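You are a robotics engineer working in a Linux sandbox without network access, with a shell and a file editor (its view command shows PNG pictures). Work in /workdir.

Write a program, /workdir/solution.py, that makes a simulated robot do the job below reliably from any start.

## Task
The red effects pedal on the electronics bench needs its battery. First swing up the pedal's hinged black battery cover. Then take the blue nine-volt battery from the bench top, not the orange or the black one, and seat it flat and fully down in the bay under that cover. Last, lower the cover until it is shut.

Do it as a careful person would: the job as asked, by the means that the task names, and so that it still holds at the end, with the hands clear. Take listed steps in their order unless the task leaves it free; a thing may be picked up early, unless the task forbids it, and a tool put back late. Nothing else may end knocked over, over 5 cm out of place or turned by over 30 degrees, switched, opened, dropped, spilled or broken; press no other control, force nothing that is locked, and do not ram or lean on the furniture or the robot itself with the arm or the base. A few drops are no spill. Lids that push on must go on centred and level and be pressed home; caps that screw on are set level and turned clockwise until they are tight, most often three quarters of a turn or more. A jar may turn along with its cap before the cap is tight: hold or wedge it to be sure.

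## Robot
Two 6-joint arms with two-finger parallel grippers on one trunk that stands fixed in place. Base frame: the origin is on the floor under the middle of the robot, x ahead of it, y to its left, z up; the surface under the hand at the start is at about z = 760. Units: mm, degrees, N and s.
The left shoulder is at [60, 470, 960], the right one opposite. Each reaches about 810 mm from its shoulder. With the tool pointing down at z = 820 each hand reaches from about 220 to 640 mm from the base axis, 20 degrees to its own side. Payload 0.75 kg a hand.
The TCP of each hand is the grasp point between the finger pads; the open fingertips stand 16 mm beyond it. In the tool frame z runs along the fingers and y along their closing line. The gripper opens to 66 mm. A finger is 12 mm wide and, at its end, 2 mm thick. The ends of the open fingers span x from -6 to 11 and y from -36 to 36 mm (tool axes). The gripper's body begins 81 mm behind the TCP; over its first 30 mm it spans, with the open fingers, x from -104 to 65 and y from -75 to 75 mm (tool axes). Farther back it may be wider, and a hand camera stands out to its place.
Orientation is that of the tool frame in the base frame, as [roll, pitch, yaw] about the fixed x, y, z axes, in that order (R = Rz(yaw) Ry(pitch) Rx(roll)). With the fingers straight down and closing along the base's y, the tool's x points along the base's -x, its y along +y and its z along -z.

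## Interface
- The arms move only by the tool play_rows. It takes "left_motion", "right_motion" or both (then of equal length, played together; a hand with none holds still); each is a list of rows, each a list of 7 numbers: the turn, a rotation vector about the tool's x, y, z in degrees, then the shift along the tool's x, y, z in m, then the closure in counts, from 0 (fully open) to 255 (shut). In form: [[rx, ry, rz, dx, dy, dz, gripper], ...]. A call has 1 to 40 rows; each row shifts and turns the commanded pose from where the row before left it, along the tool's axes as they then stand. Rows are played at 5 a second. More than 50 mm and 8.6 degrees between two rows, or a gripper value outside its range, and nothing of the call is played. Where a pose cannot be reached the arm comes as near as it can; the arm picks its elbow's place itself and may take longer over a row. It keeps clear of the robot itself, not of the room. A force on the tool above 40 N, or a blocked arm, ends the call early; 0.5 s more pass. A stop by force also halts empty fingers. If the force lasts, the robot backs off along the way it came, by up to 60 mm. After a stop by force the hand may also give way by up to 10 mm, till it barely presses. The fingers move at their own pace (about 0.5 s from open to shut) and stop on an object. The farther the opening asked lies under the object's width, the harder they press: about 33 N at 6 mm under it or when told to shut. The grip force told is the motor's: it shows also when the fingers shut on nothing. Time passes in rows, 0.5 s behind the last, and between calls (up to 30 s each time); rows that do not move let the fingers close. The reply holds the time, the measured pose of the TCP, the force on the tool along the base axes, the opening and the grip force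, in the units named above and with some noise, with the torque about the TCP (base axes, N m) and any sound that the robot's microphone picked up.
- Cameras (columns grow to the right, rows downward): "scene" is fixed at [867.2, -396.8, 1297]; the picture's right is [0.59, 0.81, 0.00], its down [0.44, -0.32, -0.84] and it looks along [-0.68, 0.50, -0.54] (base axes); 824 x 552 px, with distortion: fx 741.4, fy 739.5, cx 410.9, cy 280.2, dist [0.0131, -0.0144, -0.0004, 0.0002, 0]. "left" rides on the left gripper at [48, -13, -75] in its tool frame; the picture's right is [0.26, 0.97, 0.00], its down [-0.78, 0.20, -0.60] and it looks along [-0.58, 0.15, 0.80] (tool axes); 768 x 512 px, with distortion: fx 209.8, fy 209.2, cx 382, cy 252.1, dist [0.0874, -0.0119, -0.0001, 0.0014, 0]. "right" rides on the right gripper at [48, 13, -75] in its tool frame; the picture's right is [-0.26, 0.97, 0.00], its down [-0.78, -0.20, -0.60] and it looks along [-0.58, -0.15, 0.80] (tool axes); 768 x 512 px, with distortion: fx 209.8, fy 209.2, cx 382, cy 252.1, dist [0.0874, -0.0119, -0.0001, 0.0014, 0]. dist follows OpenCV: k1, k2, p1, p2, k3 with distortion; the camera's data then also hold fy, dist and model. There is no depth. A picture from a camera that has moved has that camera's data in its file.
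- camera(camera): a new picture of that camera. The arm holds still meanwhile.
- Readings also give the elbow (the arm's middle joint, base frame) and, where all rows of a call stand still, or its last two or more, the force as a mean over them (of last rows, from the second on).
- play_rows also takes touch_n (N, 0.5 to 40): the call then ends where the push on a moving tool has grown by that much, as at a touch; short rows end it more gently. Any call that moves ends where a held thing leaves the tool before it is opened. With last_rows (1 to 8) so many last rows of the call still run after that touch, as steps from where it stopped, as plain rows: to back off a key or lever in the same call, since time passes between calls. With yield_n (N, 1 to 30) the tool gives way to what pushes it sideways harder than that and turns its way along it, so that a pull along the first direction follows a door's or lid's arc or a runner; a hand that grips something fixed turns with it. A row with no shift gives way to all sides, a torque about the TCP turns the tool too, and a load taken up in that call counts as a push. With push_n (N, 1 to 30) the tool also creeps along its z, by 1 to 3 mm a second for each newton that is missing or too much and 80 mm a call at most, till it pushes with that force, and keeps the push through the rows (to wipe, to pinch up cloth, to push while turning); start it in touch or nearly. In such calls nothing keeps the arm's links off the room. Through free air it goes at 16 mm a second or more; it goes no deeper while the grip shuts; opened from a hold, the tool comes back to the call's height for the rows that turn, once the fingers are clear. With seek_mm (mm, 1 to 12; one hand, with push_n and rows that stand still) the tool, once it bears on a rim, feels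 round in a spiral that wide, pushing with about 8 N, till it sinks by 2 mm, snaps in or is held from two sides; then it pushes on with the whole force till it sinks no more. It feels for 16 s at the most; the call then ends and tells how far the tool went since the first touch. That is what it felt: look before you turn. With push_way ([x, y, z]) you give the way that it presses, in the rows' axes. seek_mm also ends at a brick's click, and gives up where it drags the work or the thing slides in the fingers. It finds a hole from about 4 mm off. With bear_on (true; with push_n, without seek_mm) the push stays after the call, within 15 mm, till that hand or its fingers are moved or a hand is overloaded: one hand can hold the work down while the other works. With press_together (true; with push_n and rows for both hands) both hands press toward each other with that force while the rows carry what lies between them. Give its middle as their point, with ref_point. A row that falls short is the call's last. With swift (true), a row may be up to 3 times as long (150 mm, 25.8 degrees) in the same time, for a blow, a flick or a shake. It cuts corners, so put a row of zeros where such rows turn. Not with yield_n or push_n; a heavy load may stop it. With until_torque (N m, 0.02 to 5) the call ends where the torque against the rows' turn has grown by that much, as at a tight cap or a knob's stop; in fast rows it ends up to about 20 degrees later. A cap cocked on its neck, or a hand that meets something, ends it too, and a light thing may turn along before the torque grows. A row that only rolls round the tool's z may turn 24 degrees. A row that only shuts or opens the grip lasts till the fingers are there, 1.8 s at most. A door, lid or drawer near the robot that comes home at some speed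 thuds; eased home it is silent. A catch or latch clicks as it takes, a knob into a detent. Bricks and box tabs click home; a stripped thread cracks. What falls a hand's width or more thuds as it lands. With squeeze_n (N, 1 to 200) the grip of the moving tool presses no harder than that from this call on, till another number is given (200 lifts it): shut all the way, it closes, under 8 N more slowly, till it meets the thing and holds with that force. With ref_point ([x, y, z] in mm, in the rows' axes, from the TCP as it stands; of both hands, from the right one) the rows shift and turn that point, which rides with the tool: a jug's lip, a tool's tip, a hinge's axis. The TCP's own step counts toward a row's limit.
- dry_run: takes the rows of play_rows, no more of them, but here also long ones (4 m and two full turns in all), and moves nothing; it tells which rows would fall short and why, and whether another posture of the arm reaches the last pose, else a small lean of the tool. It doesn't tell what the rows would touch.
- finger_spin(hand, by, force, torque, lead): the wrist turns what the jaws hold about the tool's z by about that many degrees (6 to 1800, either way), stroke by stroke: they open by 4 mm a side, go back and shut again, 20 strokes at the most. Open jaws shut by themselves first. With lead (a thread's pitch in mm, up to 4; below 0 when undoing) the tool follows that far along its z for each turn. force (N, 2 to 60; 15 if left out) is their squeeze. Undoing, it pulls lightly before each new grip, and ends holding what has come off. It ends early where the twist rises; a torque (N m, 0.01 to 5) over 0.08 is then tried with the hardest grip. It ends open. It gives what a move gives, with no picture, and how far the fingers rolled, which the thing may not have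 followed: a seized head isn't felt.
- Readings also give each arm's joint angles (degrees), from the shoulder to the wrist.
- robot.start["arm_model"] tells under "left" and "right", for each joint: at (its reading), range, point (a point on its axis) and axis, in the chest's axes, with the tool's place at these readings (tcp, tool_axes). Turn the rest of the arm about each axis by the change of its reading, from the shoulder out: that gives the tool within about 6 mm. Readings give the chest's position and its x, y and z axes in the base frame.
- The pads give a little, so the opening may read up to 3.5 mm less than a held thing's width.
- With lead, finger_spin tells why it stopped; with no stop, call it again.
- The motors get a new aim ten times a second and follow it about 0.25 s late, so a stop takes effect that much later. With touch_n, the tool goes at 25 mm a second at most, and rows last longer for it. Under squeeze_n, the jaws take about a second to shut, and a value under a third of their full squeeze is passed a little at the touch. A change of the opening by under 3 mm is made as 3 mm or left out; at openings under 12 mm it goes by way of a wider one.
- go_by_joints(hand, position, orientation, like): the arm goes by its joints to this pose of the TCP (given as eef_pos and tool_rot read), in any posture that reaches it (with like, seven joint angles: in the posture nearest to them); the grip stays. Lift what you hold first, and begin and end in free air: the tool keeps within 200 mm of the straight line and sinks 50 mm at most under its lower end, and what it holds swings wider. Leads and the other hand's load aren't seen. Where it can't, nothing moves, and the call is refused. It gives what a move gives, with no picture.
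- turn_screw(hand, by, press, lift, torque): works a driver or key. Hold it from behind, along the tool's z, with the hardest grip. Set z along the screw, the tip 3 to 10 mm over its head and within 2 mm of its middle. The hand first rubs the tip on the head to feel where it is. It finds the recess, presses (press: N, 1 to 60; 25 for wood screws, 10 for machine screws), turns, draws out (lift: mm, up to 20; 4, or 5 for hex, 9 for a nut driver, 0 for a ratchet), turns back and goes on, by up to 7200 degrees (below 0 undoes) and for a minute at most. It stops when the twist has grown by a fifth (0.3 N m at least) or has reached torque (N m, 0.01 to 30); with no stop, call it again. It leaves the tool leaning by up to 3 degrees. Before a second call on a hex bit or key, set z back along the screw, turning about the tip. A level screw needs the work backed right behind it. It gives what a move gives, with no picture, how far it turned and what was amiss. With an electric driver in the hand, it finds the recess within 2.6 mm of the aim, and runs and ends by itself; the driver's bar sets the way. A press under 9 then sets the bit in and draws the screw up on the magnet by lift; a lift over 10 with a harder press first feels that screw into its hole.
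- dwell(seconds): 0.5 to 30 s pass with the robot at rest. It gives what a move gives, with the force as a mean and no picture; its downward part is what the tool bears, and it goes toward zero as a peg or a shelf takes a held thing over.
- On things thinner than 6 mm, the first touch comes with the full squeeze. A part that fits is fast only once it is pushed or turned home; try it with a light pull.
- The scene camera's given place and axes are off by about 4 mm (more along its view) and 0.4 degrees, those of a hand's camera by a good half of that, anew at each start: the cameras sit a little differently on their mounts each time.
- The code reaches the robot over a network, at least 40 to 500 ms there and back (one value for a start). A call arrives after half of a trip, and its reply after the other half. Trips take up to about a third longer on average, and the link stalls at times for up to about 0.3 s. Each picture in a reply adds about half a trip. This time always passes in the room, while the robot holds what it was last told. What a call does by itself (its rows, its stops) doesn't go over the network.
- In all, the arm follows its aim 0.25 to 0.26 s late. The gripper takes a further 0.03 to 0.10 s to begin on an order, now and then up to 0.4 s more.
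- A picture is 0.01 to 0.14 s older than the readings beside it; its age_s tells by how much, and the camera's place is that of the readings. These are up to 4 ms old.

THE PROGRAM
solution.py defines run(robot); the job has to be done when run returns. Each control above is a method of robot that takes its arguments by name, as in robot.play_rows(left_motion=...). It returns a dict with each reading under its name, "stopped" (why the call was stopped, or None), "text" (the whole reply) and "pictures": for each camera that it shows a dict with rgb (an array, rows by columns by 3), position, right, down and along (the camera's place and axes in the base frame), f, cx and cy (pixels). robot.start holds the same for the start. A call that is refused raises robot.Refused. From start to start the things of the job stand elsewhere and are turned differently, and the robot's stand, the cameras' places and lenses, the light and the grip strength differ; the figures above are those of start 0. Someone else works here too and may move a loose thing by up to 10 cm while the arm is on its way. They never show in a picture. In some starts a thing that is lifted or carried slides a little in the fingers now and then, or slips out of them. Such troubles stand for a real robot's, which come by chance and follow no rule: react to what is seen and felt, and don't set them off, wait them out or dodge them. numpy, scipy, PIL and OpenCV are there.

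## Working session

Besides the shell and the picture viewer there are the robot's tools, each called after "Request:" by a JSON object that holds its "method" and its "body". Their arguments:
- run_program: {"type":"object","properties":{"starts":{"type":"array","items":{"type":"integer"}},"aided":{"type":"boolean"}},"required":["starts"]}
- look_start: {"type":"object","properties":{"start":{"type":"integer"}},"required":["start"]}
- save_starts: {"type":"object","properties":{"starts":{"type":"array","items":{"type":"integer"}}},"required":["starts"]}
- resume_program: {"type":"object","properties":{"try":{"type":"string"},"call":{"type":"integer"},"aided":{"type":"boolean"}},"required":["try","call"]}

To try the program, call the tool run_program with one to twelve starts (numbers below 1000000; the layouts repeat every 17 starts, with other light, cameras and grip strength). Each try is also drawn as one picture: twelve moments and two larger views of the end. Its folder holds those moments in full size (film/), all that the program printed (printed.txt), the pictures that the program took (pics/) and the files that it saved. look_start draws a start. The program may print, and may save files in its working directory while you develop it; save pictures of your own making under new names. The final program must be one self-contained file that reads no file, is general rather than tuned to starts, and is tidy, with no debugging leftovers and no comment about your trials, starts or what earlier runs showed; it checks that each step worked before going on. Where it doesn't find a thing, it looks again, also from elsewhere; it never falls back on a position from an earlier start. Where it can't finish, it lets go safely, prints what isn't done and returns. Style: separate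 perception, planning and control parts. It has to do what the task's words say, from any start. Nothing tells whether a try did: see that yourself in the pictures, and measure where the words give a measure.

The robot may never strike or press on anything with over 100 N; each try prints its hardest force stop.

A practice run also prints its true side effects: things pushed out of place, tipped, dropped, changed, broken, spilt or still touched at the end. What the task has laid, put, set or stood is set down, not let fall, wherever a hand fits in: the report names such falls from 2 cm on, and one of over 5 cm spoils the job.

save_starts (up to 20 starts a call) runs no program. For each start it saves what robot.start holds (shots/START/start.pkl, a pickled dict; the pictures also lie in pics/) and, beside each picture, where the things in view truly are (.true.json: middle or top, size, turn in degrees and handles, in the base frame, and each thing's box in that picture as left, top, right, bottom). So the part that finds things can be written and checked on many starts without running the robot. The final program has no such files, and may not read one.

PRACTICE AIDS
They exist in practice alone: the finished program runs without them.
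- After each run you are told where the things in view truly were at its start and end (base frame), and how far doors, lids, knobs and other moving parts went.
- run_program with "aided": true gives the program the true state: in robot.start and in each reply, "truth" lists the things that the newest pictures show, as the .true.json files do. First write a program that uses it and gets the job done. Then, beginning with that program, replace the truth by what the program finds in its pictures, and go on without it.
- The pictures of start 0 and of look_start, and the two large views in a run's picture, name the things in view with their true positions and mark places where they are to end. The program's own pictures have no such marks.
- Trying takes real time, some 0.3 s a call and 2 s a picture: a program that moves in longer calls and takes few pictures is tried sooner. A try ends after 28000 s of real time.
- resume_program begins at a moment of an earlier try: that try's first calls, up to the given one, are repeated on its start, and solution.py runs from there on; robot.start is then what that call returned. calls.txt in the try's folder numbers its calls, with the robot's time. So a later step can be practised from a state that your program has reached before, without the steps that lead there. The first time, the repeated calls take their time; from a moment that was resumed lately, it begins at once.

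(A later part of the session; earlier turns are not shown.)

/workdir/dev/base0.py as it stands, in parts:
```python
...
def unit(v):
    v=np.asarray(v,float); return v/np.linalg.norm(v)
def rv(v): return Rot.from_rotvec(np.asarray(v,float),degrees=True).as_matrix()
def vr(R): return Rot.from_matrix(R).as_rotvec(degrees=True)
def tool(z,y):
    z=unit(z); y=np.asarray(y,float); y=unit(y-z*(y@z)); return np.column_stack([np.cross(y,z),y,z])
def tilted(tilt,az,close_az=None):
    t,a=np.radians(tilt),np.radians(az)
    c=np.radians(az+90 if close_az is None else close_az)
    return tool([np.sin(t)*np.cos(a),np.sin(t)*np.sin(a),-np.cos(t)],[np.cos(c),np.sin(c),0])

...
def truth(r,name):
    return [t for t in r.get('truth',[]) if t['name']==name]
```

View /workdir/m1.png

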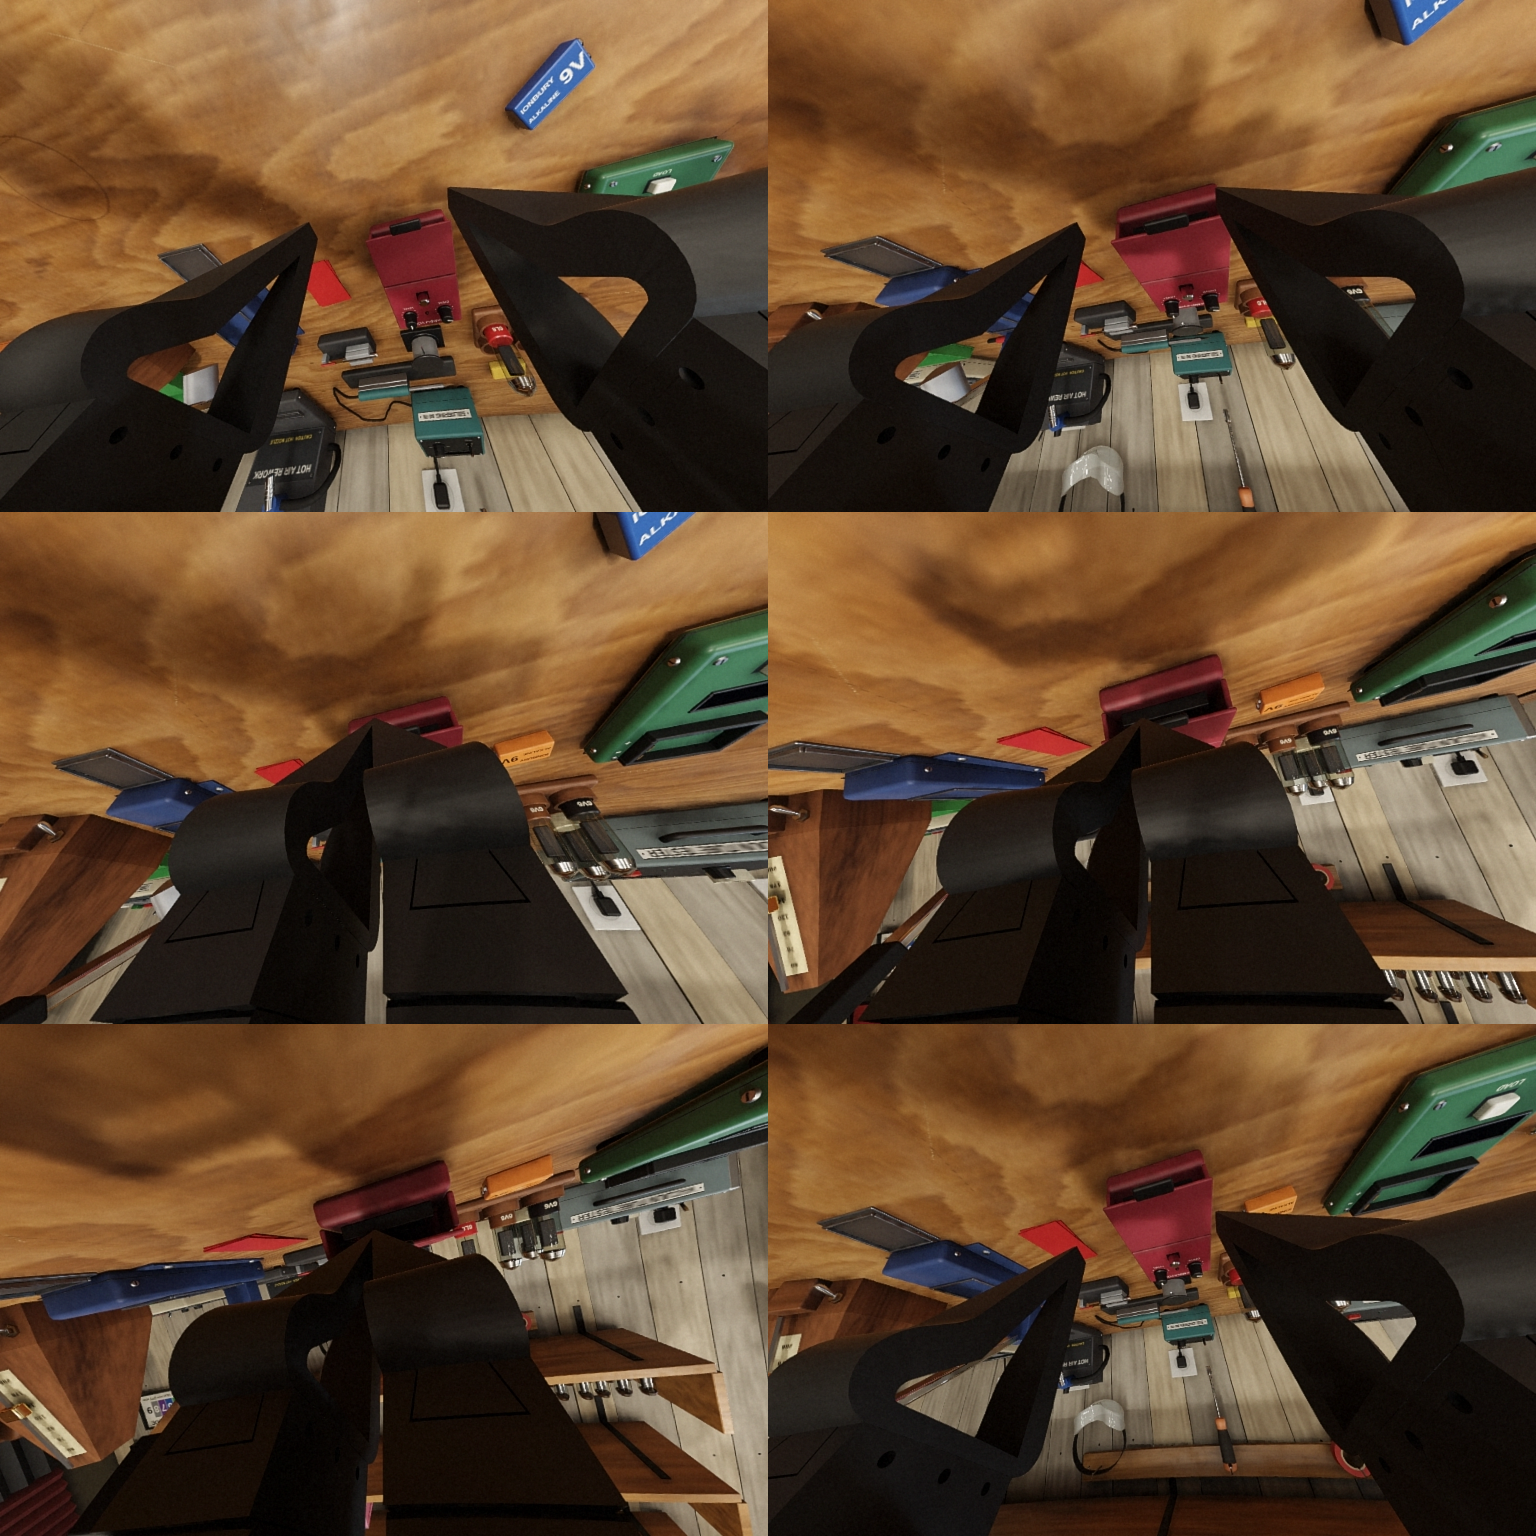

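```bash
cd /workdir/dev && cat > kin0.py <<'EOF'
class Kin:
    def __init__(s,start,side):
        m=start['arm_model'][side]; k=[0,1,3,4,5,6]
        s.at=np.array(m['at'])[k]; s.rng=np.array(m['range'])[k]
        c=np.array([0,0,960.]); s.pt=np.array(m['point'])[k]+c; s.ax=np.array([unit(a) for a in np.array(m['axis'])[k]])
        s.p0=np.array(m['tcp'])+c; s.R0=Rot.from_matrix(np.array(m['tool_axes']).T).as_matrix()
    def fk(s,q,jac=False):
        R=np.eye(3); t=np.zeros(3); A=[];P=[]
        for a,p,d in zip(s.ax,s.pt,q-s.at):
            A.append(R@a); P.append(R@p+t)
            Q=rv(a*d); t=t+R@(p-Q@p); R=R@Q
        p=R@s.p0+t
        if jac:
            A=np.array(A); J=np.vstack([np.radians(np.cross(A,p-np.array(P))).T,A.T]); return p,R@s.R0,J
        return p,R@s.R0
    def ik(s,p,R,q):
        q=np.array(q,float)
        for i in range(60):
            a,A,J=s.fk(q,True); e=np.r_[p-a,vr(R@A.T)*3]; J=J*np.array([1,1,1,3,3,3])[:,None]
            if np.abs(e).max()<1e-3: break
            d=np.linalg.solve(J.T@J+1e-3*np.eye(6),J.T@e); q+=d*min(1,15/np.abs(d).max())
        return q
EOF
cat > an1.py <<'EOF'
exec(open('base0.py').read()); exec(open('kin0.py').read())
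import re,json
np.set_printoptions(suppress=True,linewidth=200,precision=2)
st=pickle.load(open('../shots/10/start.pkl','rb')); K=Kin(st,'right')
for l in open('../runs/002_start10/printed.txt'):
    m=re.match(r'(\S+) t (\S+) cmd \[(.*?)\] err \[(.*?)\] rot \[(.*?)\] F (\[.*?\]) q (\[.*?\])',l)
    if not m: continue
    c,e,r=[np.array(m[i].split(),float) for i in (3,4,5)]; q=np.array(eval(m[7]))[[0,1,3,4,5,6]]
    p,R,J=K.fk(q,True)
    qm=K.ik(c+e,R,q); qc=K.ik(c,rv(-r)@R,q)
    print(m[1].ljust(5),'fkerr',(p-c-e).round(1),'qc',qc.round(1),'q-qc',(qm-qc).round(2),m[6])
print(J)
EOF
python3 an1.py
cat > cam0.py <<'EOF'
import json
def loadpic(path):
    d=json.load(open(path+'.json')); d={k:(np.array(v) if isinstance(v,list) else v) for k,v in d.items()}
    d['rgb']=cv2.imread(path+'.png')[:,:,::-1].copy(); return d
class Cam:
    def __init__(s,d):
        s.p=np.array(d['position'],float); s.R=Rot.from_matrix(np.column_stack([d['right'],d['down'],d['along']])).as_matrix()
        s.K=np.array([[d['f'],0,d['cx']],[0,d['fy'],d['cy']],[0,0,1.]]); s.dist=np.array(d['dist'],float); s.rgb=d['rgb']
    def proj(s,P):
        Q=(np.asarray(P,float).reshape(-1,3)-s.p)@s.R
        return cv2.projectPoints(Q,np.zeros(3),np.zeros(3),s.K,s.dist)[0].reshape(-1,2)
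    def ray(s,uv):
        n=cv2.undistortPointsIter(np.asarray(uv,float).reshape(-1,1,2),s.K,s.dist,None,None,(3,50,1e-9)).reshape(-1,2)
        d=np.c_[n,np.ones(len(n))]@s.R.T; return d/np.linalg.norm(d,axis=1)[:,None]
    def onz(s,uv,z):
        d=s.ray(uv); return s.p+d*((z-s.p[2])/d[:,2])[:,None]
def boxedges(lo,hi):
    import itertools
    c=np.array(list(itertools.product(*zip(lo,hi))),float)
    return [(c[i],c[j]) for i in range(8) for j in range(i) if (c[i]!=c[j]).sum()==1]
def crop(cam,edges,centre,half=(100,75),z=4,gain=1.0,col=(0,255,0)):
    x0,y0=int(centre[0]-half[0]),int(centre[1]-half[1])
    M=np.array([[z,0,-x0*z+(z-1)/2],[0,z,-y0*z+(z-1)/2]],float)
    im=(255*(cam.rgb[:,:,::-1]/255.)**(1/gain)).astype(np.uint8)
    im=cv2.warpAffine(im,M,(int(2*half[0]*z),int(2*half[1]*z)),flags=cv2.INTER_CUBIC)
    for a,b in edges:
        uv=cam.proj(np.linspace(a,b,8))@M[:,:2].T+M[:,2]
        cv2.polylines(im,[(uv*16).astype(np.int32)],False,col,1,cv2.LINE_AA,4)
    return im
EOF
cat > an2.py <<'EOF'
for f in ('base0','kin0','cam0'): exec(open(f+'.py').read())
E=boxedges([495,-92.5,760],[645,-7.5,804])
o=[]
for n in ['004','007','010','012','015','042']:
    c=Cam(loadpic(f'../runs/002_start10/pics/{n}_right')); o.append(crop(c,E,c.proj([500,-50,790])[0],half=(100,75),z=3,gain=1.7))
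cv2.imwrite('../m1.png',np.vstack([np.hstack(o[:3]),np.hstack(o[3:])]))
EOF
python3 an2.py
```

```text
A     fkerr [-0.  -0.2 -0.5] qc [47.9 45.  50.9  0.1 84.3 47.9] q-qc [ 0.21 -0.43 -0.01 -0.08  0.23  0.22] [-17.0, -17.6, -4.0]
hold  fkerr [-0.2  0.1 -0.2] qc [47.9 44.9 50.9  0.  84.2 47.9] q-qc [ 0.15 -0.11 -0.58 -0.02  0.41  0.16] [-17.4, -17.7, -3.3]
hold  fkerr [-0.   0.3  0.4] qc [47.9 44.8 51.1  0.  84.1 47.8] q-qc [ 0.15 -0.07 -0.65 -0.02  0.44  0.26] [-14.7, -15.9, -2.2]
B     fkerr [-0.2  0.3  0.1] qc [ 52.5  41.9  66.7 -18.2  60.3  60. ] q-qc [-0.18  1.95 -0.31  0.21  0.29  0.07] [15.6, 18.8, -3.9]
hold  fkerr [ 0.1  0.  -0.3] qc [ 52.5  41.9  66.6 -18.2  60.3  60. ] q-qc [-0.14  1.82 -0.11  0.2   0.03 -0.12] [8.2, 10.2, -5.3]
C     fkerr [-0.2  0.4 -0.5] qc [ 59.3  41.5  84.  -59.   45.1  99.3] q-qc [-0.27  0.73 -0.72  1.26  0.59 -0.86] [6.7, 10.6, -1.4]
D     fkerr [-0. -0.  0.] qc [ 62.7  48.3  87.5 -85.2  50.5 126.5] q-qc [-0.27 -0.69 -0.69  0.89 -0.32 -0.75] [1.7, 0.5, 3.9]
x+1   fkerr [ 0.2 -0.   0.2] qc [ 62.6  48.4  87.4 -85.4  50.4 126.7] q-qc [-0.14 -0.64 -0.6   0.65 -0.11 -0.64] [1.2, 1.0, 5.1]
x+1   fkerr [ 0.1 -0.3 -0.3] qc [ 62.4  48.4  87.2 -85.2  50.3 126.3] q-qc [-0.01 -0.61 -0.39  0.58 -0.   -0.44] [-1.5, -2.0, 4.9]
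x+1   fkerr [ 0.2 -0.3 -0.3] qc [ 62.3  48.4  87.2 -85.3  50.1 126.2] q-qc [ 0.13 -0.53 -0.3   0.64  0.19 -0.31] [-3.8, -6.8, 5.5]
x+1   fkerr [-0.1  0.3  0.4] qc [ 62.2  48.6  86.9 -85.2  50.3 126.2] q-qc [ 0.13 -0.53 -0.07  0.47  0.01 -0.21] [-5.5, -10.5, 6.3]
z+1   fkerr [0.3 0.3 0.3] qc [ 62.2  48.4  87.1 -85.4  50.2 126.2] q-qc [ 0.07 -0.42 -0.14  0.49  0.08 -0.26] [-3.4, -5.7, 4.3]
z+1   fkerr [-0.1  0.6  0.4] qc [ 62.2  48.2  87.1 -85.3  50.2 126.1] q-qc [ 0.02 -0.26 -0.2   0.42  0.07 -0.25] [-3.3, -3.4, 3.2]
z+1   fkerr [-0.2  0.5  0.3] qc [ 62.2  48.1  87.2 -85.2  50.1 126. ] q-qc [ 0.03 -0.09 -0.29  0.39  0.12 -0.25] [-3.1, -4.2, 2.4]
z+1   fkerr [-0.4  0.3 -0.6] qc [ 62.2  48.   87.1 -84.9  50.2 125.5] q-qc [ 0.02  0.04 -0.27  0.23  0.06 -0.18] [-2.4, -3.4, 2.3]
y+1   fkerr [-0.5  0.3 -0.8] qc [ 62.3  48.1  86.8 -84.6  50.3 125.3] q-qc [-0.04 -0.1   0.03  0.06  0.01  0.03] [-1.6, -2.9, 1.8]
y+1   fkerr [-0.5  0.3 -0.7] qc [ 62.3  48.2  86.6 -84.6  50.2 125.1] q-qc [-0.09 -0.18  0.22  0.15  0.02 -0.01] [-5.5, -10.3, 4.6]
y+1   fkerr [-0.5  0.2 -0.6] qc [ 62.4  48.3  86.2 -84.2  50.4 124.8] q-qc [-0.16 -0.32  0.28  0.06 -0.14 -0.01] [-5.6, -10.5, 4.1]
y+1   fkerr [0.1 0.3 0. ] qc [ 62.5  48.5  86.  -84.3  50.6 124.8] q-qc [-0.19 -0.45  0.21  0.17 -0.18 -0.17] [-5.3, -11.9, 4.0]
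y-2   fkerr [-0.2  0.  -0.1] qc [ 62.3  48.2  86.6 -84.7  50.3 125.2] q-qc [-0.06 -0.14 -0.5   0.67  0.05 -0.53] [0.2, 0.0, 1.8]
y-2   fkerr [-0.3  0.2 -0.1] qc [ 62.3  48.   87.  -84.9  50.4 125.6] q-qc [-0.01  0.03 -0.61  0.57 -0.02 -0.59] [2.7, 6.9, 0.0]
y-2   fkerr [-0.3 -0.5 -0.4] qc [ 62.1  47.7  87.6 -85.2  50.1 125.9] q-qc [ 0.07  0.38 -0.8   0.74  0.28 -0.69] [3.1, 7.5, -1.7]
y-2   fkerr [-0.1  0.2  0.1] qc [ 62.   47.5  88.2 -85.6  50.1 126.4] q-qc [ 0.16  0.57 -0.55  0.58  0.29 -0.52] [2.9, 9.5, -2.3]
z-2   fkerr [-0.5  0.1 -0.6] qc [ 62.   47.8  88.1 -85.6  49.9 126.5] q-qc [ 0.15  0.28 -0.42  0.57  0.32 -0.55] [0.2, 3.6, -1.3]
z-2   fkerr [ 0.2 -0.5 -0.4] qc [ 62.   48.   88.1 -85.9  49.9 126.9] q-qc [ 0.16  0.07 -0.45  0.71  0.43 -0.69] [-1.2, -0.1, 1.7]
z-2   fkerr [ 0.3 -0.4 -0.4] qc [ 62.   48.3  87.9 -86.1  50.  127.1] q-qc [ 0.15 -0.27 -0.3   0.77  0.35 -0.71] [-4.0, -5.3, 3.6]
z-2   fkerr [-0.3  0.1 -0.1] qc [ 62.   48.6  87.9 -86.3  50.  127.4] q-qc [ 0.05 -0.53 -0.2   0.53  0.29 -0.46] [-1.4, -0.9, 4.5]
E     fkerr [-0.4  0.2  0.3] qc [ 55.4  36.2  72.  -29.3  57.3  68.2] q-qc [ 0.08  1.88  0.44 -0.58 -0.44  0.55] [0.7, 0.9, -7.6]
hold  fkerr [-0.1 -0.1 -0.1] qc [ 55.4  36.2  72.  -29.3  57.2  68.2] q-qc [ 0.04  1.9  -0.17 -0.11  0.01  0.2 ] [1.5, 2.7, -6.3]
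F     fkerr [-0.1  0.3 -0.3] qc [ 49.4  46.2  53.8 -25.5  61.9  57.8] q-qc [ 0.09 -0.71  0.55 -0.03 -0.14  0.18] [-15.4, -19.1, -1.2]
[[ -7.34  -0.63  -2.54  -2.26  -1.59   0.  ]
 [  8.    -0.74  -2.97   1.63  -2.96  -0.  ]
 [  0.   -10.78  -6.31  -1.3   -0.94   0.  ]
 [  0.    -0.76  -0.76   0.64  -0.73   0.5 ]
 [  0.     0.65   0.65   0.75   0.53   0.  ]
 [  1.     0.     0.    -0.17  -0.42  -0.86]]
```

View /workdir/m1.png

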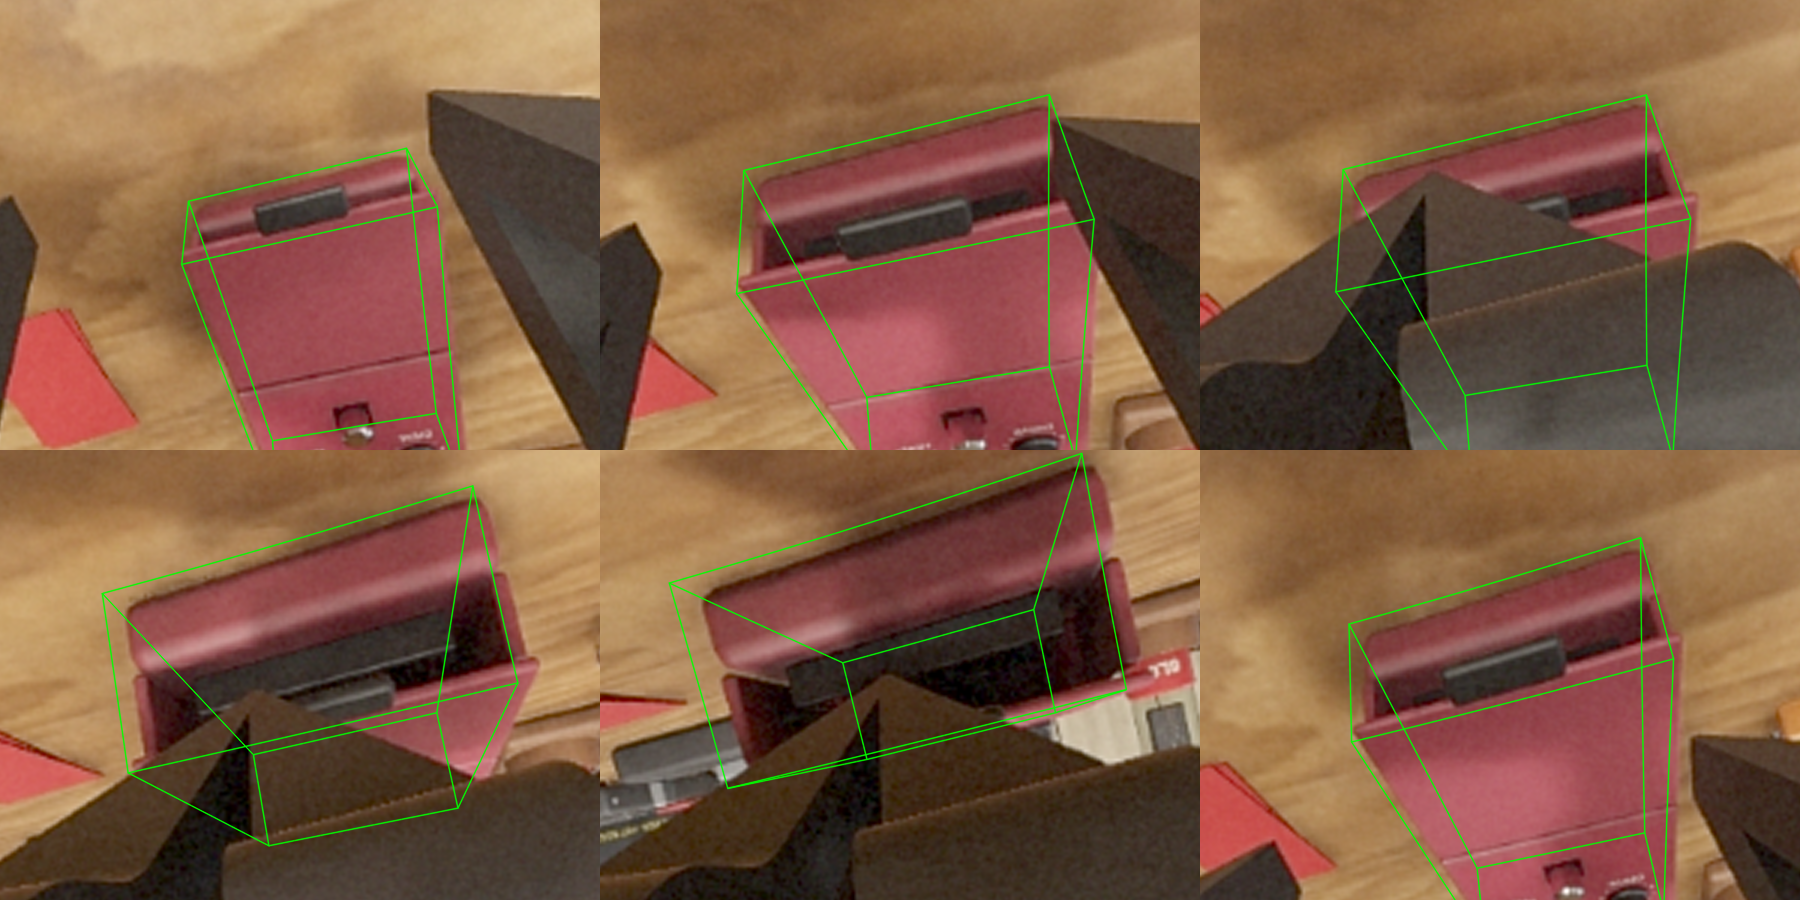

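```bash
cd /workdir/dev && cat > arm1.py <<'EOF'
LOG=[]
class FArm:
    def __init__(s,robot,side):
        s.robot=robot; s.side=side; s.last=robot.start; s.grip=0; s.K=Kin(robot.start,side)
        s.cp,s.cR=s.pose()
        s.up=np.array([.17,.7,.65,.6,.35,.6]); s.dn=-np.array([.17,1.85,.45,.6,.35,.6])
    def pose(s):
        return np.array(s.last[s.side+'_eef_pos'],float),Rot.from_euler('xyz',s.last[s.side+'_tool_rot'],degrees=True).as_matrix()
    def q(s):
        return s.K.ik(*s.pose(),np.array(s.last[s.side+'_joint angles'])[[0,1,3,4,5,6]])
    def go(s,path,step=20,turn=6,tag='',hold=0,**kw):
        p,R=s.pose(); q=q0=s.q(); lead=s.K.ik(s.cp,s.cR,q)-q
        rows=[]; cp,cR=s.cp,s.cR
        for a,A in path:
            a=np.array(a,float); w=vr(R.T@A); n=max(1,int(np.ceil(max(np.linalg.norm(a-p)/step,np.linalg.norm(w)/turn))))
            for i in range(1,n+1):
                qn=s.K.ik(p+(a-p)*i/n,R@rv(w*i/n),q); d=qn-q
                g=np.clip(np.abs(d)/0.1,0,1)
                lead=lead+g*(np.where(d>0,s.up,s.dn)-lead); q=qn
                np_,nR=s.K.fk(q+lead)
                m=int(np.ceil(max(np.linalg.norm(np_-cp)/49,np.linalg.norm(vr(cR.T@nR))/8.5,1e-9))); dp=(np_-cp)/m; dw=vr(cR.T@nR)/m
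                for k in range(m):
                    rows.append([*map(float,dw),*map(float,cR.T@dp/1000),int(s.grip)]); cR=cR@rv(dw)
                cp=np_
            p,R=a,A
        rows+=[[0,0,0,0,0,0,int(s.grip)]]*hold
        for i in range(0,len(rows),40):
            s.last=s.robot.play_rows(**{s.side+'_motion':rows[i:i+40]},**kw)
            if s.last['stopped']: break
        s.cp,s.cR=cp,cR; s.goal=p,R
        LOG.append(dict(side=s.side,tag=tag,cp=cp,cR=cR,goal=s.goal,q0=q0,dlast=d,r={k:v for k,v in s.last.items() if k not in('pictures',)}))
        s.show(tag)
        if s.last['stopped']:
            print('STOP',s.last['stopped']); s.cp,s.cR=s.pose()
        return s.last
    def settle(s,p,R,n=3,tol=.6,tag='settle',**kw):
        for i in range(n):
            if np.linalg.norm(s.pose()[0]-p)<tol: break
            s.go([(p,R)],tag=tag,**kw)
    def show(s,tag):
        m,M=s.pose(); r=s.last
        print(tag,'t',r['time'],'goal',s.goal[0].round(1),'err',(m-s.goal[0]).round(1),'rot',vr(M@s.goal[1].T).round(1),'F',r[s.side+'_contact_force'],'e',(s.K.ik(s.cp,s.cR,s.q())-s.q()).round(2),'open',r[s.side+'_opening'],r['stopped'] or '',{k:v for k,v in r.items() if 'sound' in k or 'heard' in k} or '')
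    def hold(s,grip,n=3,**kw):
        s.grip=grip; s.last=s.robot.play_rows(**{s.side+'_motion':[[0,0,0,0,0,0,int(grip)]]*n},**kw); s.show('hold'); return s.last
def savelog(): pickle.dump(LOG,open('log.pkl','wb'))
np.set_printoptions(suppress=True,linewidth=200)
EOF
cat > e2.py <<'EOF'
def run(robot):
    a=FArm(robot,'right')
    def shot(*cams):
        for c in cams:
            r=robot.camera(camera=c)
        t=truth(r,'overdrive battery cover'); print('   cover',t and t[0]['now'],[x['centre'] for x in truth(r,'overdrive pedal')])
        return r
    piv=np.array(truth(robot.start,'overdrive battery cover')[0]['pivot'])
    R=tilted(55,0); tip=lambda P,R:(np.array(P)-16*R[:,2],R)
    a.grip=255
    a.go([tip(piv+[-110,0,60],tilted(40,0)),tip(piv+[-100,0,-12],R)],tag='pre'); a.settle(*a.goal)
    a.go([tip(piv+[-68,0,-12],R)],step=6,tag='in'); a.settle(*a.goal); shot('right','scene')
    for ang in (0,10,25,45,60,75,90,100):
        t=np.radians(ang); r=68; u=np.array([-np.cos(t),0,np.sin(t)]); n=np.array([np.sin(t),0,np.cos(t)])
        if ang>=45: r=60
        a.go([tip(piv+r*u-4*n,R)],step=4,tag=f'lift{ang}'); shot('right')
        if ang in(45,100): shot('scene')
    a.go([tip(piv+[-60,0,70],R)],tag='back'); a.hold(0); shot('right','scene')
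    a.go([(piv+[-60,0,60],tilted(15,0))],tag='v1'); shot('right')
    a.go([(piv+[-35,0,40],tilted(25,0))],tag='v2'); shot('right')
    a.go([(piv+[-80,0,25],tilted(40,0))],tag='v3'); shot('right')
    a.go([(piv+[-110,0,50],tilted(10,0))],tag='v4'); shot('right')
    a.go([(piv+[-60,-40,70],tilted(20,40))],tag='v5'); shot('right')
    a.go([(piv+[-160,-90,140],tilted(0,0))],tag='v6'); shot('right','scene')
    savelog()
EOF
cat base0.py kin0.py arm1.py e2.py > ../solution.py
```

```text
(no output)
```

Request:
{"method": "run_program", "body": {"starts": [10], "aided": true}}

```text
start 10: the program ran to its end; ended at 40 s after 44 calls; force stops 0; side effects: none; picture: runs/003_start10/film.png
truly, at the start (base frame, mm): overdrive battery cover middle [521.0, -50.0, 802.0], turned to -0.0 degrees (shut 0.0, open 100.0); nine-volt battery middle [419.0, 75.0, 768.0], turned 129.0 degrees; overdrive battery bay top [527.0, -50.0, 778.0], turned -90.0 degrees; battery tester load button middle [514.0, 160.0, 792.0], slid to -0.0 (shut 0.0, open 3.0); battery tester middle [550.0, 160.0, 779.0], turned -90.0 degrees; second red patch lead plug middle [510.0, 293.0, 766.0], turned -179.0 degrees; nine-volt battery middle [585.0, 60.0, 768.0], turned -82.0 degrees; second blue patch lead plug middle [580.0, 283.0, 766.0], turned -179.0 degrees; pick punch lever middle [555.0, -320.0, 903.0], turned to -0.0 degrees (shut 0.0, open 50.0); overdrive footswitch middle [584.0, -50.0, 810.0], slid to -0.0 (shut 0.0, open 3.0); overdrive drive knob middle [616.0, -28.0, 813.0], turned to 67.5 degrees (shut 0.0, open 270.0); celluloid strip middle [570.0, -185.0, 762.0], turned -84.0 degrees; overdrive pedal middle [570.0, -50.0, 782.0], turned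 -90.0 degrees; celluloid strip middle [570.0, -185.0, 761.0], turned -90.0 degrees; overdrive level knob middle [616.0, -72.0, 813.0], turned to 135.0 degrees (shut 0.0, open 270.0); vacuum tube middle [706.0, 140.0, 821.0], turned -90.0 degrees
truly, at the end (base frame, mm): overdrive battery cover middle [531.0, -53.0, 802.0], turned to -0.0 degrees (shut 0.0, open 100.0); nine-volt battery middle [419.0, 75.0, 768.0], turned 129.0 degrees; overdrive battery bay top [537.0, -53.0, 778.0], turned -89.0 degrees; battery tester load button middle [514.0, 160.0, 792.0], slid to -0.0 (shut 0.0, open 3.0); pick punch lever middle [555.0, -320.0, 903.0], turned to -0.0 degrees (shut 0.0, open 50.0); overdrive footswitch middle [594.0, -52.0, 810.0], slid to -0.0 (shut 0.0, open 3.0); celluloid strip middle [570.0, -185.0, 762.0], turned -84.0 degrees; celluloid strip middle [570.0, -185.0, 761.0], turned -90.0 degrees; battery tester middle [550.0, 160.0, 779.0], turned -90.0 degrees; overdrive pedal middle [580.0, -52.0, 782.0], turned -89.0 degrees; overdrive level knob middle [626.0, -73.0, 813.0], turned to 135.0 degrees (shut 0.0, open 270.0); second red patch lead plug middle [510.0, 293.0, 766.0], turned -179.0 degrees; overdrive drive knob middle [625.0, -29.0, 813.0], turned to 67.5 degrees (shut 0.0, open 270.0); nine-volt battery middle [585.0, 60.0, 768.0], turned -82.0 degrees; second blue patch lead plug middle [580.0, 283.0, 766.0], turned -179.0 degrees; wired jack plug middle [710.0, -194.0, 796.0], turned -90.0 degrees
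truly, parts that move: overdrive battery cover turns from 0 (shut) to 100 (open) degrees: -0 at the start, -0 to -0 on the way, -0 at the end; battery tester load button slides from 0 (shut) to 3 (open) mm: -0 at the start, -0 to -0 on the way, -0 at the end; pick punch lever turns from 0 (shut) to 50 (open) degrees: -0 at the start, -0 to -0 on the way, -0 at the end; overdrive footswitch slides from 0 (shut) to 3 (open) mm: -0 at the start, -0 to -0 on the way, -0 at the end; overdrive drive knob turns from 0 (shut) to 270 (open) degrees: 67.5 at the start, 67.5 to 67.5 on the way, 67.5 at the end; overdrive level knob turns from 0 (shut) to 270 (open) degrees: 135 at the start, 135 to 135 on the way, 135 at the end
580.0, -52.0, 782.0]]
lift45 t 17.7 goal [499.6 -50.  851.8] err [-0.7  0.5 -0.1] rot [ 0.1  0.4 -0. ] F [1.4, 4.8, -7.7] e [-0.19 -1.8  -0.33 -0.09 -0.28 -0.12] open 0.0  
   cover -0.0 [[580.0, -52.0, 782.0]]
   cover -0.0 [[580.0, -52.0, 782.0]]
lift60 t 19.7 goal [511.4 -50.  862.1] err [-0.3  1.5  1.6] rot [0.4 0.1 0.1] F [-6.7, -8.2, -0.3] e [-0.21 -0.48 -0.31  0.29 -0.13 -0.51] open 0.0  
   cover -0.0 [[580.0, -52.0, 782.0]]
lift75 t 21.4 goal [525.5 -50.  869.1] err [-1.   0.3 -2.2] rot [-0.1  0.5  0. ] F [-10.6, -14.5, 3.6] e [-0.19  0.57 -0.35 -0.06 -0.17 -0.12] open 0.0  
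   cover -0.0 [[580.0, -52.0, 782.0]]
lift90 t 23.3 goal [540.9 -50.  872.2] err [-1.1 -0.1 -1.9] rot [-0.1  0.5 -0.2] F [-12.4, -13.0, 3.8] e [-0.22  0.57 -0.3  -0.15 -0.55 -0.09] open 0.0  
   cover -0.0 [[580.0, -52.0, 782.0]]
lift100 t 24.7 goal [551.4 -50.  872. ] err [-0.8 -0.9 -2. ] rot [-0.2  0.6 -0.2] F [-12.6, -13.5, 3.7] e [-0.14  0.6  -0.3  -0.3  -0.62  0.08] open 0.0  
   cover -0.0 [[580.0, -52.0, 782.0]]
   cover -0.0 [[580.0, -52.0, 782.0]]
back t 26.6 goal [484.9 -50.  882.2] err [ 0.2 -1.1 -0.5] rot [-0.2 -0.2 -0. ] F [11.3, 15.2, -7.0] e [ 0.19 -1.85  0.42 -0.18  0.27  0.28] open 0.0  
hold t 28.2 goal [484.9 -50.  882.2] err [-1.  -1.9  0.8] rot [ 0.1 -0.2 -0.3] F [8.5, 12.6, -6.6] e [ 0.1  -1.54  0.11 -0.23  0.11 -0.07] open 65.5  
   cover -0.0 [[580.0, -52.0, 782.0]]
v1 t 30.7 goal [498. -50. 863.] err [-1.   0.5 -1.5] rot [-0.1  0.2  0.6] F [-18.9, -19.4, -1.0] e [-0.22  0.64 -0.58  0.42  0.44 -0.05] open 65.5  
   cover -0.0 [[580.0, -52.0, 782.0]]
v2 t 31.9 goal [523. -50. 843.] err [-1.  -1.4 -1.8] rot [-0.2  0.4 -0.4] F [3.7, 2.8, 4.8] e [ 0.21  0.62  0.57 -0.75 -0.68  0.38] open 65.5  
   cover -0.0 [[580.0, -52.0, 782.0]]
v3 t 33.4 goal [478. -50. 828.] err [-0.4 -1.4 -0.7] rot [-0.2  0.3 -0.2] F [11.1, 17.4, -6.6] e [ 0.24 -1.82  0.59 -0.98 -0.57  0.82] open 65.5  
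   cover -0.0 [[580.0, -52.0, 782.0]]
v4 t 35.2 goal [448. -50. 853.] err [-1.5 -0.2  0.3] rot [0.2 0.2 0.4] F [-14.8, -17.1, -0.6] e [-0.16  1.07 -1.07  0.27  0.68 -0.11] open 65.5  
   cover -0.0 [[580.0, -52.0, 782.0]]
v5 t 37.5 goal [498. -90. 873.] err [-2.3 -0.4 -2.1] rot [0.2 0.5 0.1] F [17.5, 14.8, -3.2] e [-0.12 -1.71  0.02 -0.03 -0.05 -0.24] open 65.5  
   cover -0.0 [[580.0, -52.0, 782.0]]
v6 t 39.9 goal [ 398. -140.  943.] err [-2.9 -0.2  1. ] rot [ 0.5  0.4 -0.5] F [13.5, 11.7, -0.6] e [ 0.21 -1.32 -0.01 -0.05  0.55  0.28] open 65.5  
   cover -0.0 [[580.0, -52.0, 782.0]]
```

```bash
cd /workdir/runs/003_start10; head -22 printed.txt | cut -c1-250; ls pics | grep png | tr '\n' ' '; cd pics; python3 -c "
import cv2,numpy as np,glob
f=sorted(glob.glob('*_scene.png'))[1:3]
ims=[cv2.resize(cv2.imread(k)[270:540,110:470],None,fx=2.2,fy=2.2,interpolation=cv2.INTER_CUBIC) for k in f]
f=sorted(glob.glob('*_right.png'))[1:3]
ims+=[cv2.resize(cv2.imread(k)[100:370,200:560],None,fx=2.2,fy=2.2,interpolation=cv2.INTER_CUBIC) for k in f]
cv2.imwrite('/workdir/m1.png',(255*(np.vstack([np.hstack(ims[i:i+2]) for i in (0,2)])/255)**.65).astype(np.uint8))"
```

```text
pre t 3.4 goal [444.9 -50.  800.2] err [ 0.  -1.  -0.5] rot [ 0.1 -0.  -0.1] F [1.7, 1.8, 3.4] e [ 0.21  0.73  0.46 -0.47  0.36  0.31] open 0.0  
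settle t 4.3 goal [444.9 -50.  800.2] err [ 0.  -0.5 -1.3] rot [-0.3 -0.   0.1] F [-6.7, -13.5, 5.4] e [ 0.21  0.57 -0.46  0.69  0.32 -0.48] open 0.0  
settle t 5.2 goal [444.9 -50.  800.2] err [-0.1  0.3  0.4] rot [ 0.6  0.3 -0.7] F [1.2, -1.8, -8.4] e [ 0.19 -1.85 -0.13 -0.18 -0.06  0.5 ] open 0.0  
in t 7.0 goal [476.9 -50.  800.2] err [-2.7  3.  -0.4] rot [-0.1 -0.1  0.8] F [-10.5, -11.9, 8.2] e [-0.51  0.73 -0.68  0.52 -0.05 -0.73] open 0.0  
settle t 7.9 goal [476.9 -50.  800.2] err [-2.   1.4 -0.7] rot [-0.3  0.3  0.3] F [-9.9, -12.2, 6.2] e [-0.38  0.7  -0.37  0.1   0.38  0.07] open 0.0  
settle t 8.7 goal [476.9 -50.  800.2] err [ 0.  -0.7 -1.2] rot [ 0.  -0.  -0.5] F [1.5, 2.7, 2.3] e [-0.21  0.01  0.71 -0.87 -0.03  0.47] open 0.0  
settle t 9.6 goal [476.9 -50.  800.2] err [-0.1 -2.  -1.9] rot [-1.1 -0.   0.4] F [7.9, 13.5, -11.1] e [-0.14 -1.96  0.39 -0.36 -0.48  0.15] open 0.0  
   cover 0.0 [[576.0, -50.0, 782.0]]
lift0 t 11.3 goal [476.9 -50.  808.2] err [-1.5 -2.1 -6. ] rot [-0.6  0.7 -0.1] F [5.2, 10.8, -12.0] e [ 0.02 -2.28 -0.03 -0.04 -0.08 -0.09] open 0.0  
   cover 0.0 [[577.0, -50.0, 782.0]]
lift10 t 13.2 goal [477.2 -50.  820. ] err [-3.1 -4.4 -9.6] rot [-1.   1.  -0.5] F [5.2, 7.8, -13.4] e [-0.04 -2.5   0.13 -0.31  0.06 -0.15] open 0.0  
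   cover 0.0 [[578.0, -51.0, 784.0]]
lift25 t 15.6 goal [481.6 -50.  837.3] err [-0.3  0.2 -0.4] rot [-0.1  0.4 -0.1] F [0.2, 0.6, -8.9] e [-0.15 -1.89 -0.19 -0.17 -0.03  0.15] open 0.0  
   cover -0.0 [[580.0, -52.0, 782.0]]
lift45 t 17.7 goal [499.6 -50.  851.8] err [-0.7  0.5 -0.1] rot [ 0.1  0.4 -0. ] F [1.4, 4.8, -7.7] e [-0.19 -1.8  -0.33 -0.09 -0.28 -0.12] open 0.0  
   cover -0.0 [[580.0, -52.0, 782.0]]
   cover -0.0 [[580.0, -52.0, 782.0]]
lift60 t 19.7 goal [511.4 -50.  862.1] err [-0.3  1.5  1.6] rot [0.4 0.1 0.1] F [-6.7, -8.2, -0.3] e [-0.21 -0.48 -0.31  0.29 -0.13 -0.51] open 0.0  
   cover -0.0 [[580.0, -52.0, 782.0]]
lift75 t 21.4 goal [525.5 -50.  869.1] err [-1.   0.3 -2.2] rot [-0.1  0.5  0. ] F [-10.6, -14.5, 3.6] e [-0.19  0.57 -0.35 -0.06 -0.17 -0.12] open 0.0  
   cover -0.0 [[580.0, -52.0, 782.0]]
lift90 t 23.3 goal [540.9 -50.  872.2] err [-1.1 -0.1 -1.9] rot [-0.1  0.5 -0.2] F [-12.4, -13.0, 3.8] e [-0.22  0.57 -0.3  -0.15 -0.55 -0.09] open 0.0  
000_left.png 000_right.png 000_scene.png 009_right.png 010_scene.png 012_right.png 014_right.png 017_right.png 019_right.png 020_scene.png 022_right.png 024_right.png 027_right.png 029_right.png 030_scene.png 033_right.png 034_scene.png 036_right.png 038_right.png 040_right.png 043_right.png 045_right.png 047_right.png 048_scene.png 
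```

View /workdir/m1.png

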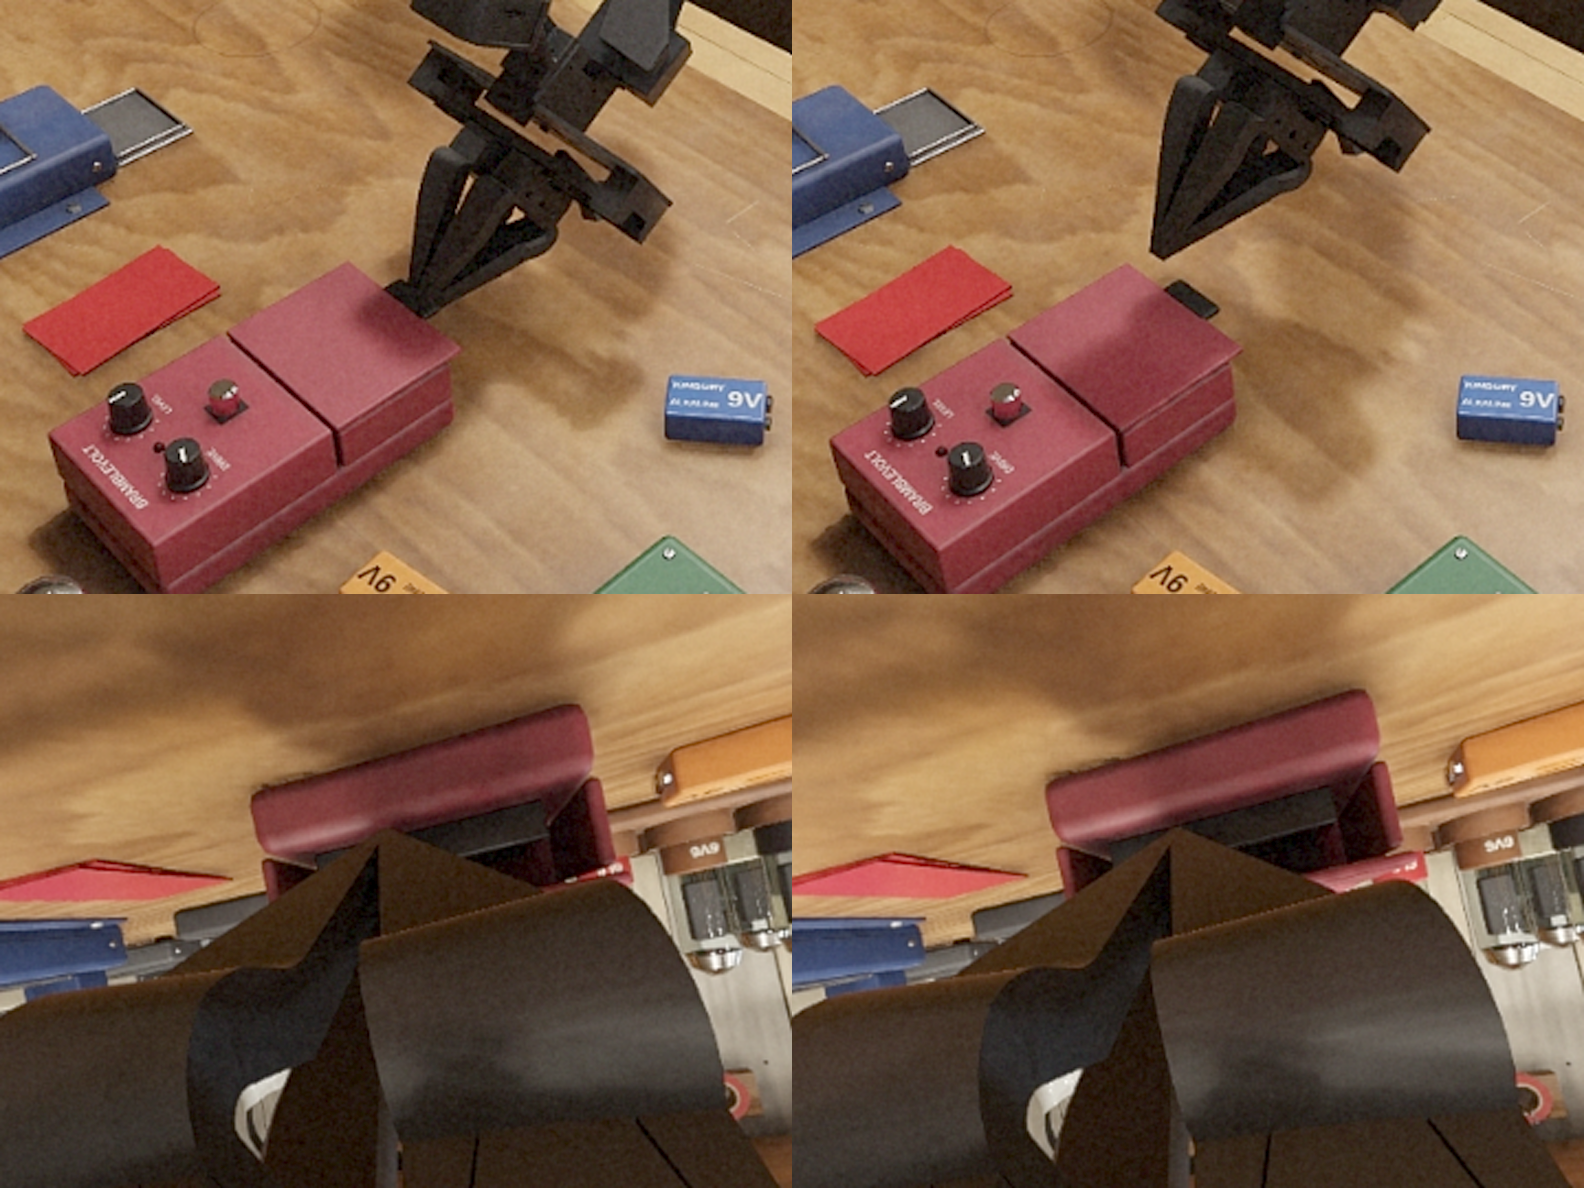

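```bash
cd /workdir/dev && cat > e3.py <<'EOF'
def run(robot):
    a=FArm(robot,'left')
    c=robot.start['pictures']['scene']; P=np.array(c['position'])+430*np.array(c['along'])
    ray=unit(c['along']); z=unit(np.cross(ray,[0,0,1.])); z=z if z[0]>0 else -z
    P=P+50*z
    def shot(tag):
        r=robot.camera(camera='scene'); LOG[-1]['pic']=r['pictures']['scene']; robot.camera(camera='left')
    R=tool(z,-ray)
    a.go([(P,R)],tag='y'); shot('y')
    a.go([(P,R@rv([0,0,-90]))],tag='x'); shot('x')
    a.grip=255
    a.go([(P,R@rv([0,0,-90]))],tag='x',hold=4); shot('x')
    for g in (200,150,100,50):
        a.hold(g,4); robot.camera(camera='left')
    savelog()
EOF
cat base0.py kin0.py arm1.py e3.py > ../solution.py
```

```text
(no output)
```

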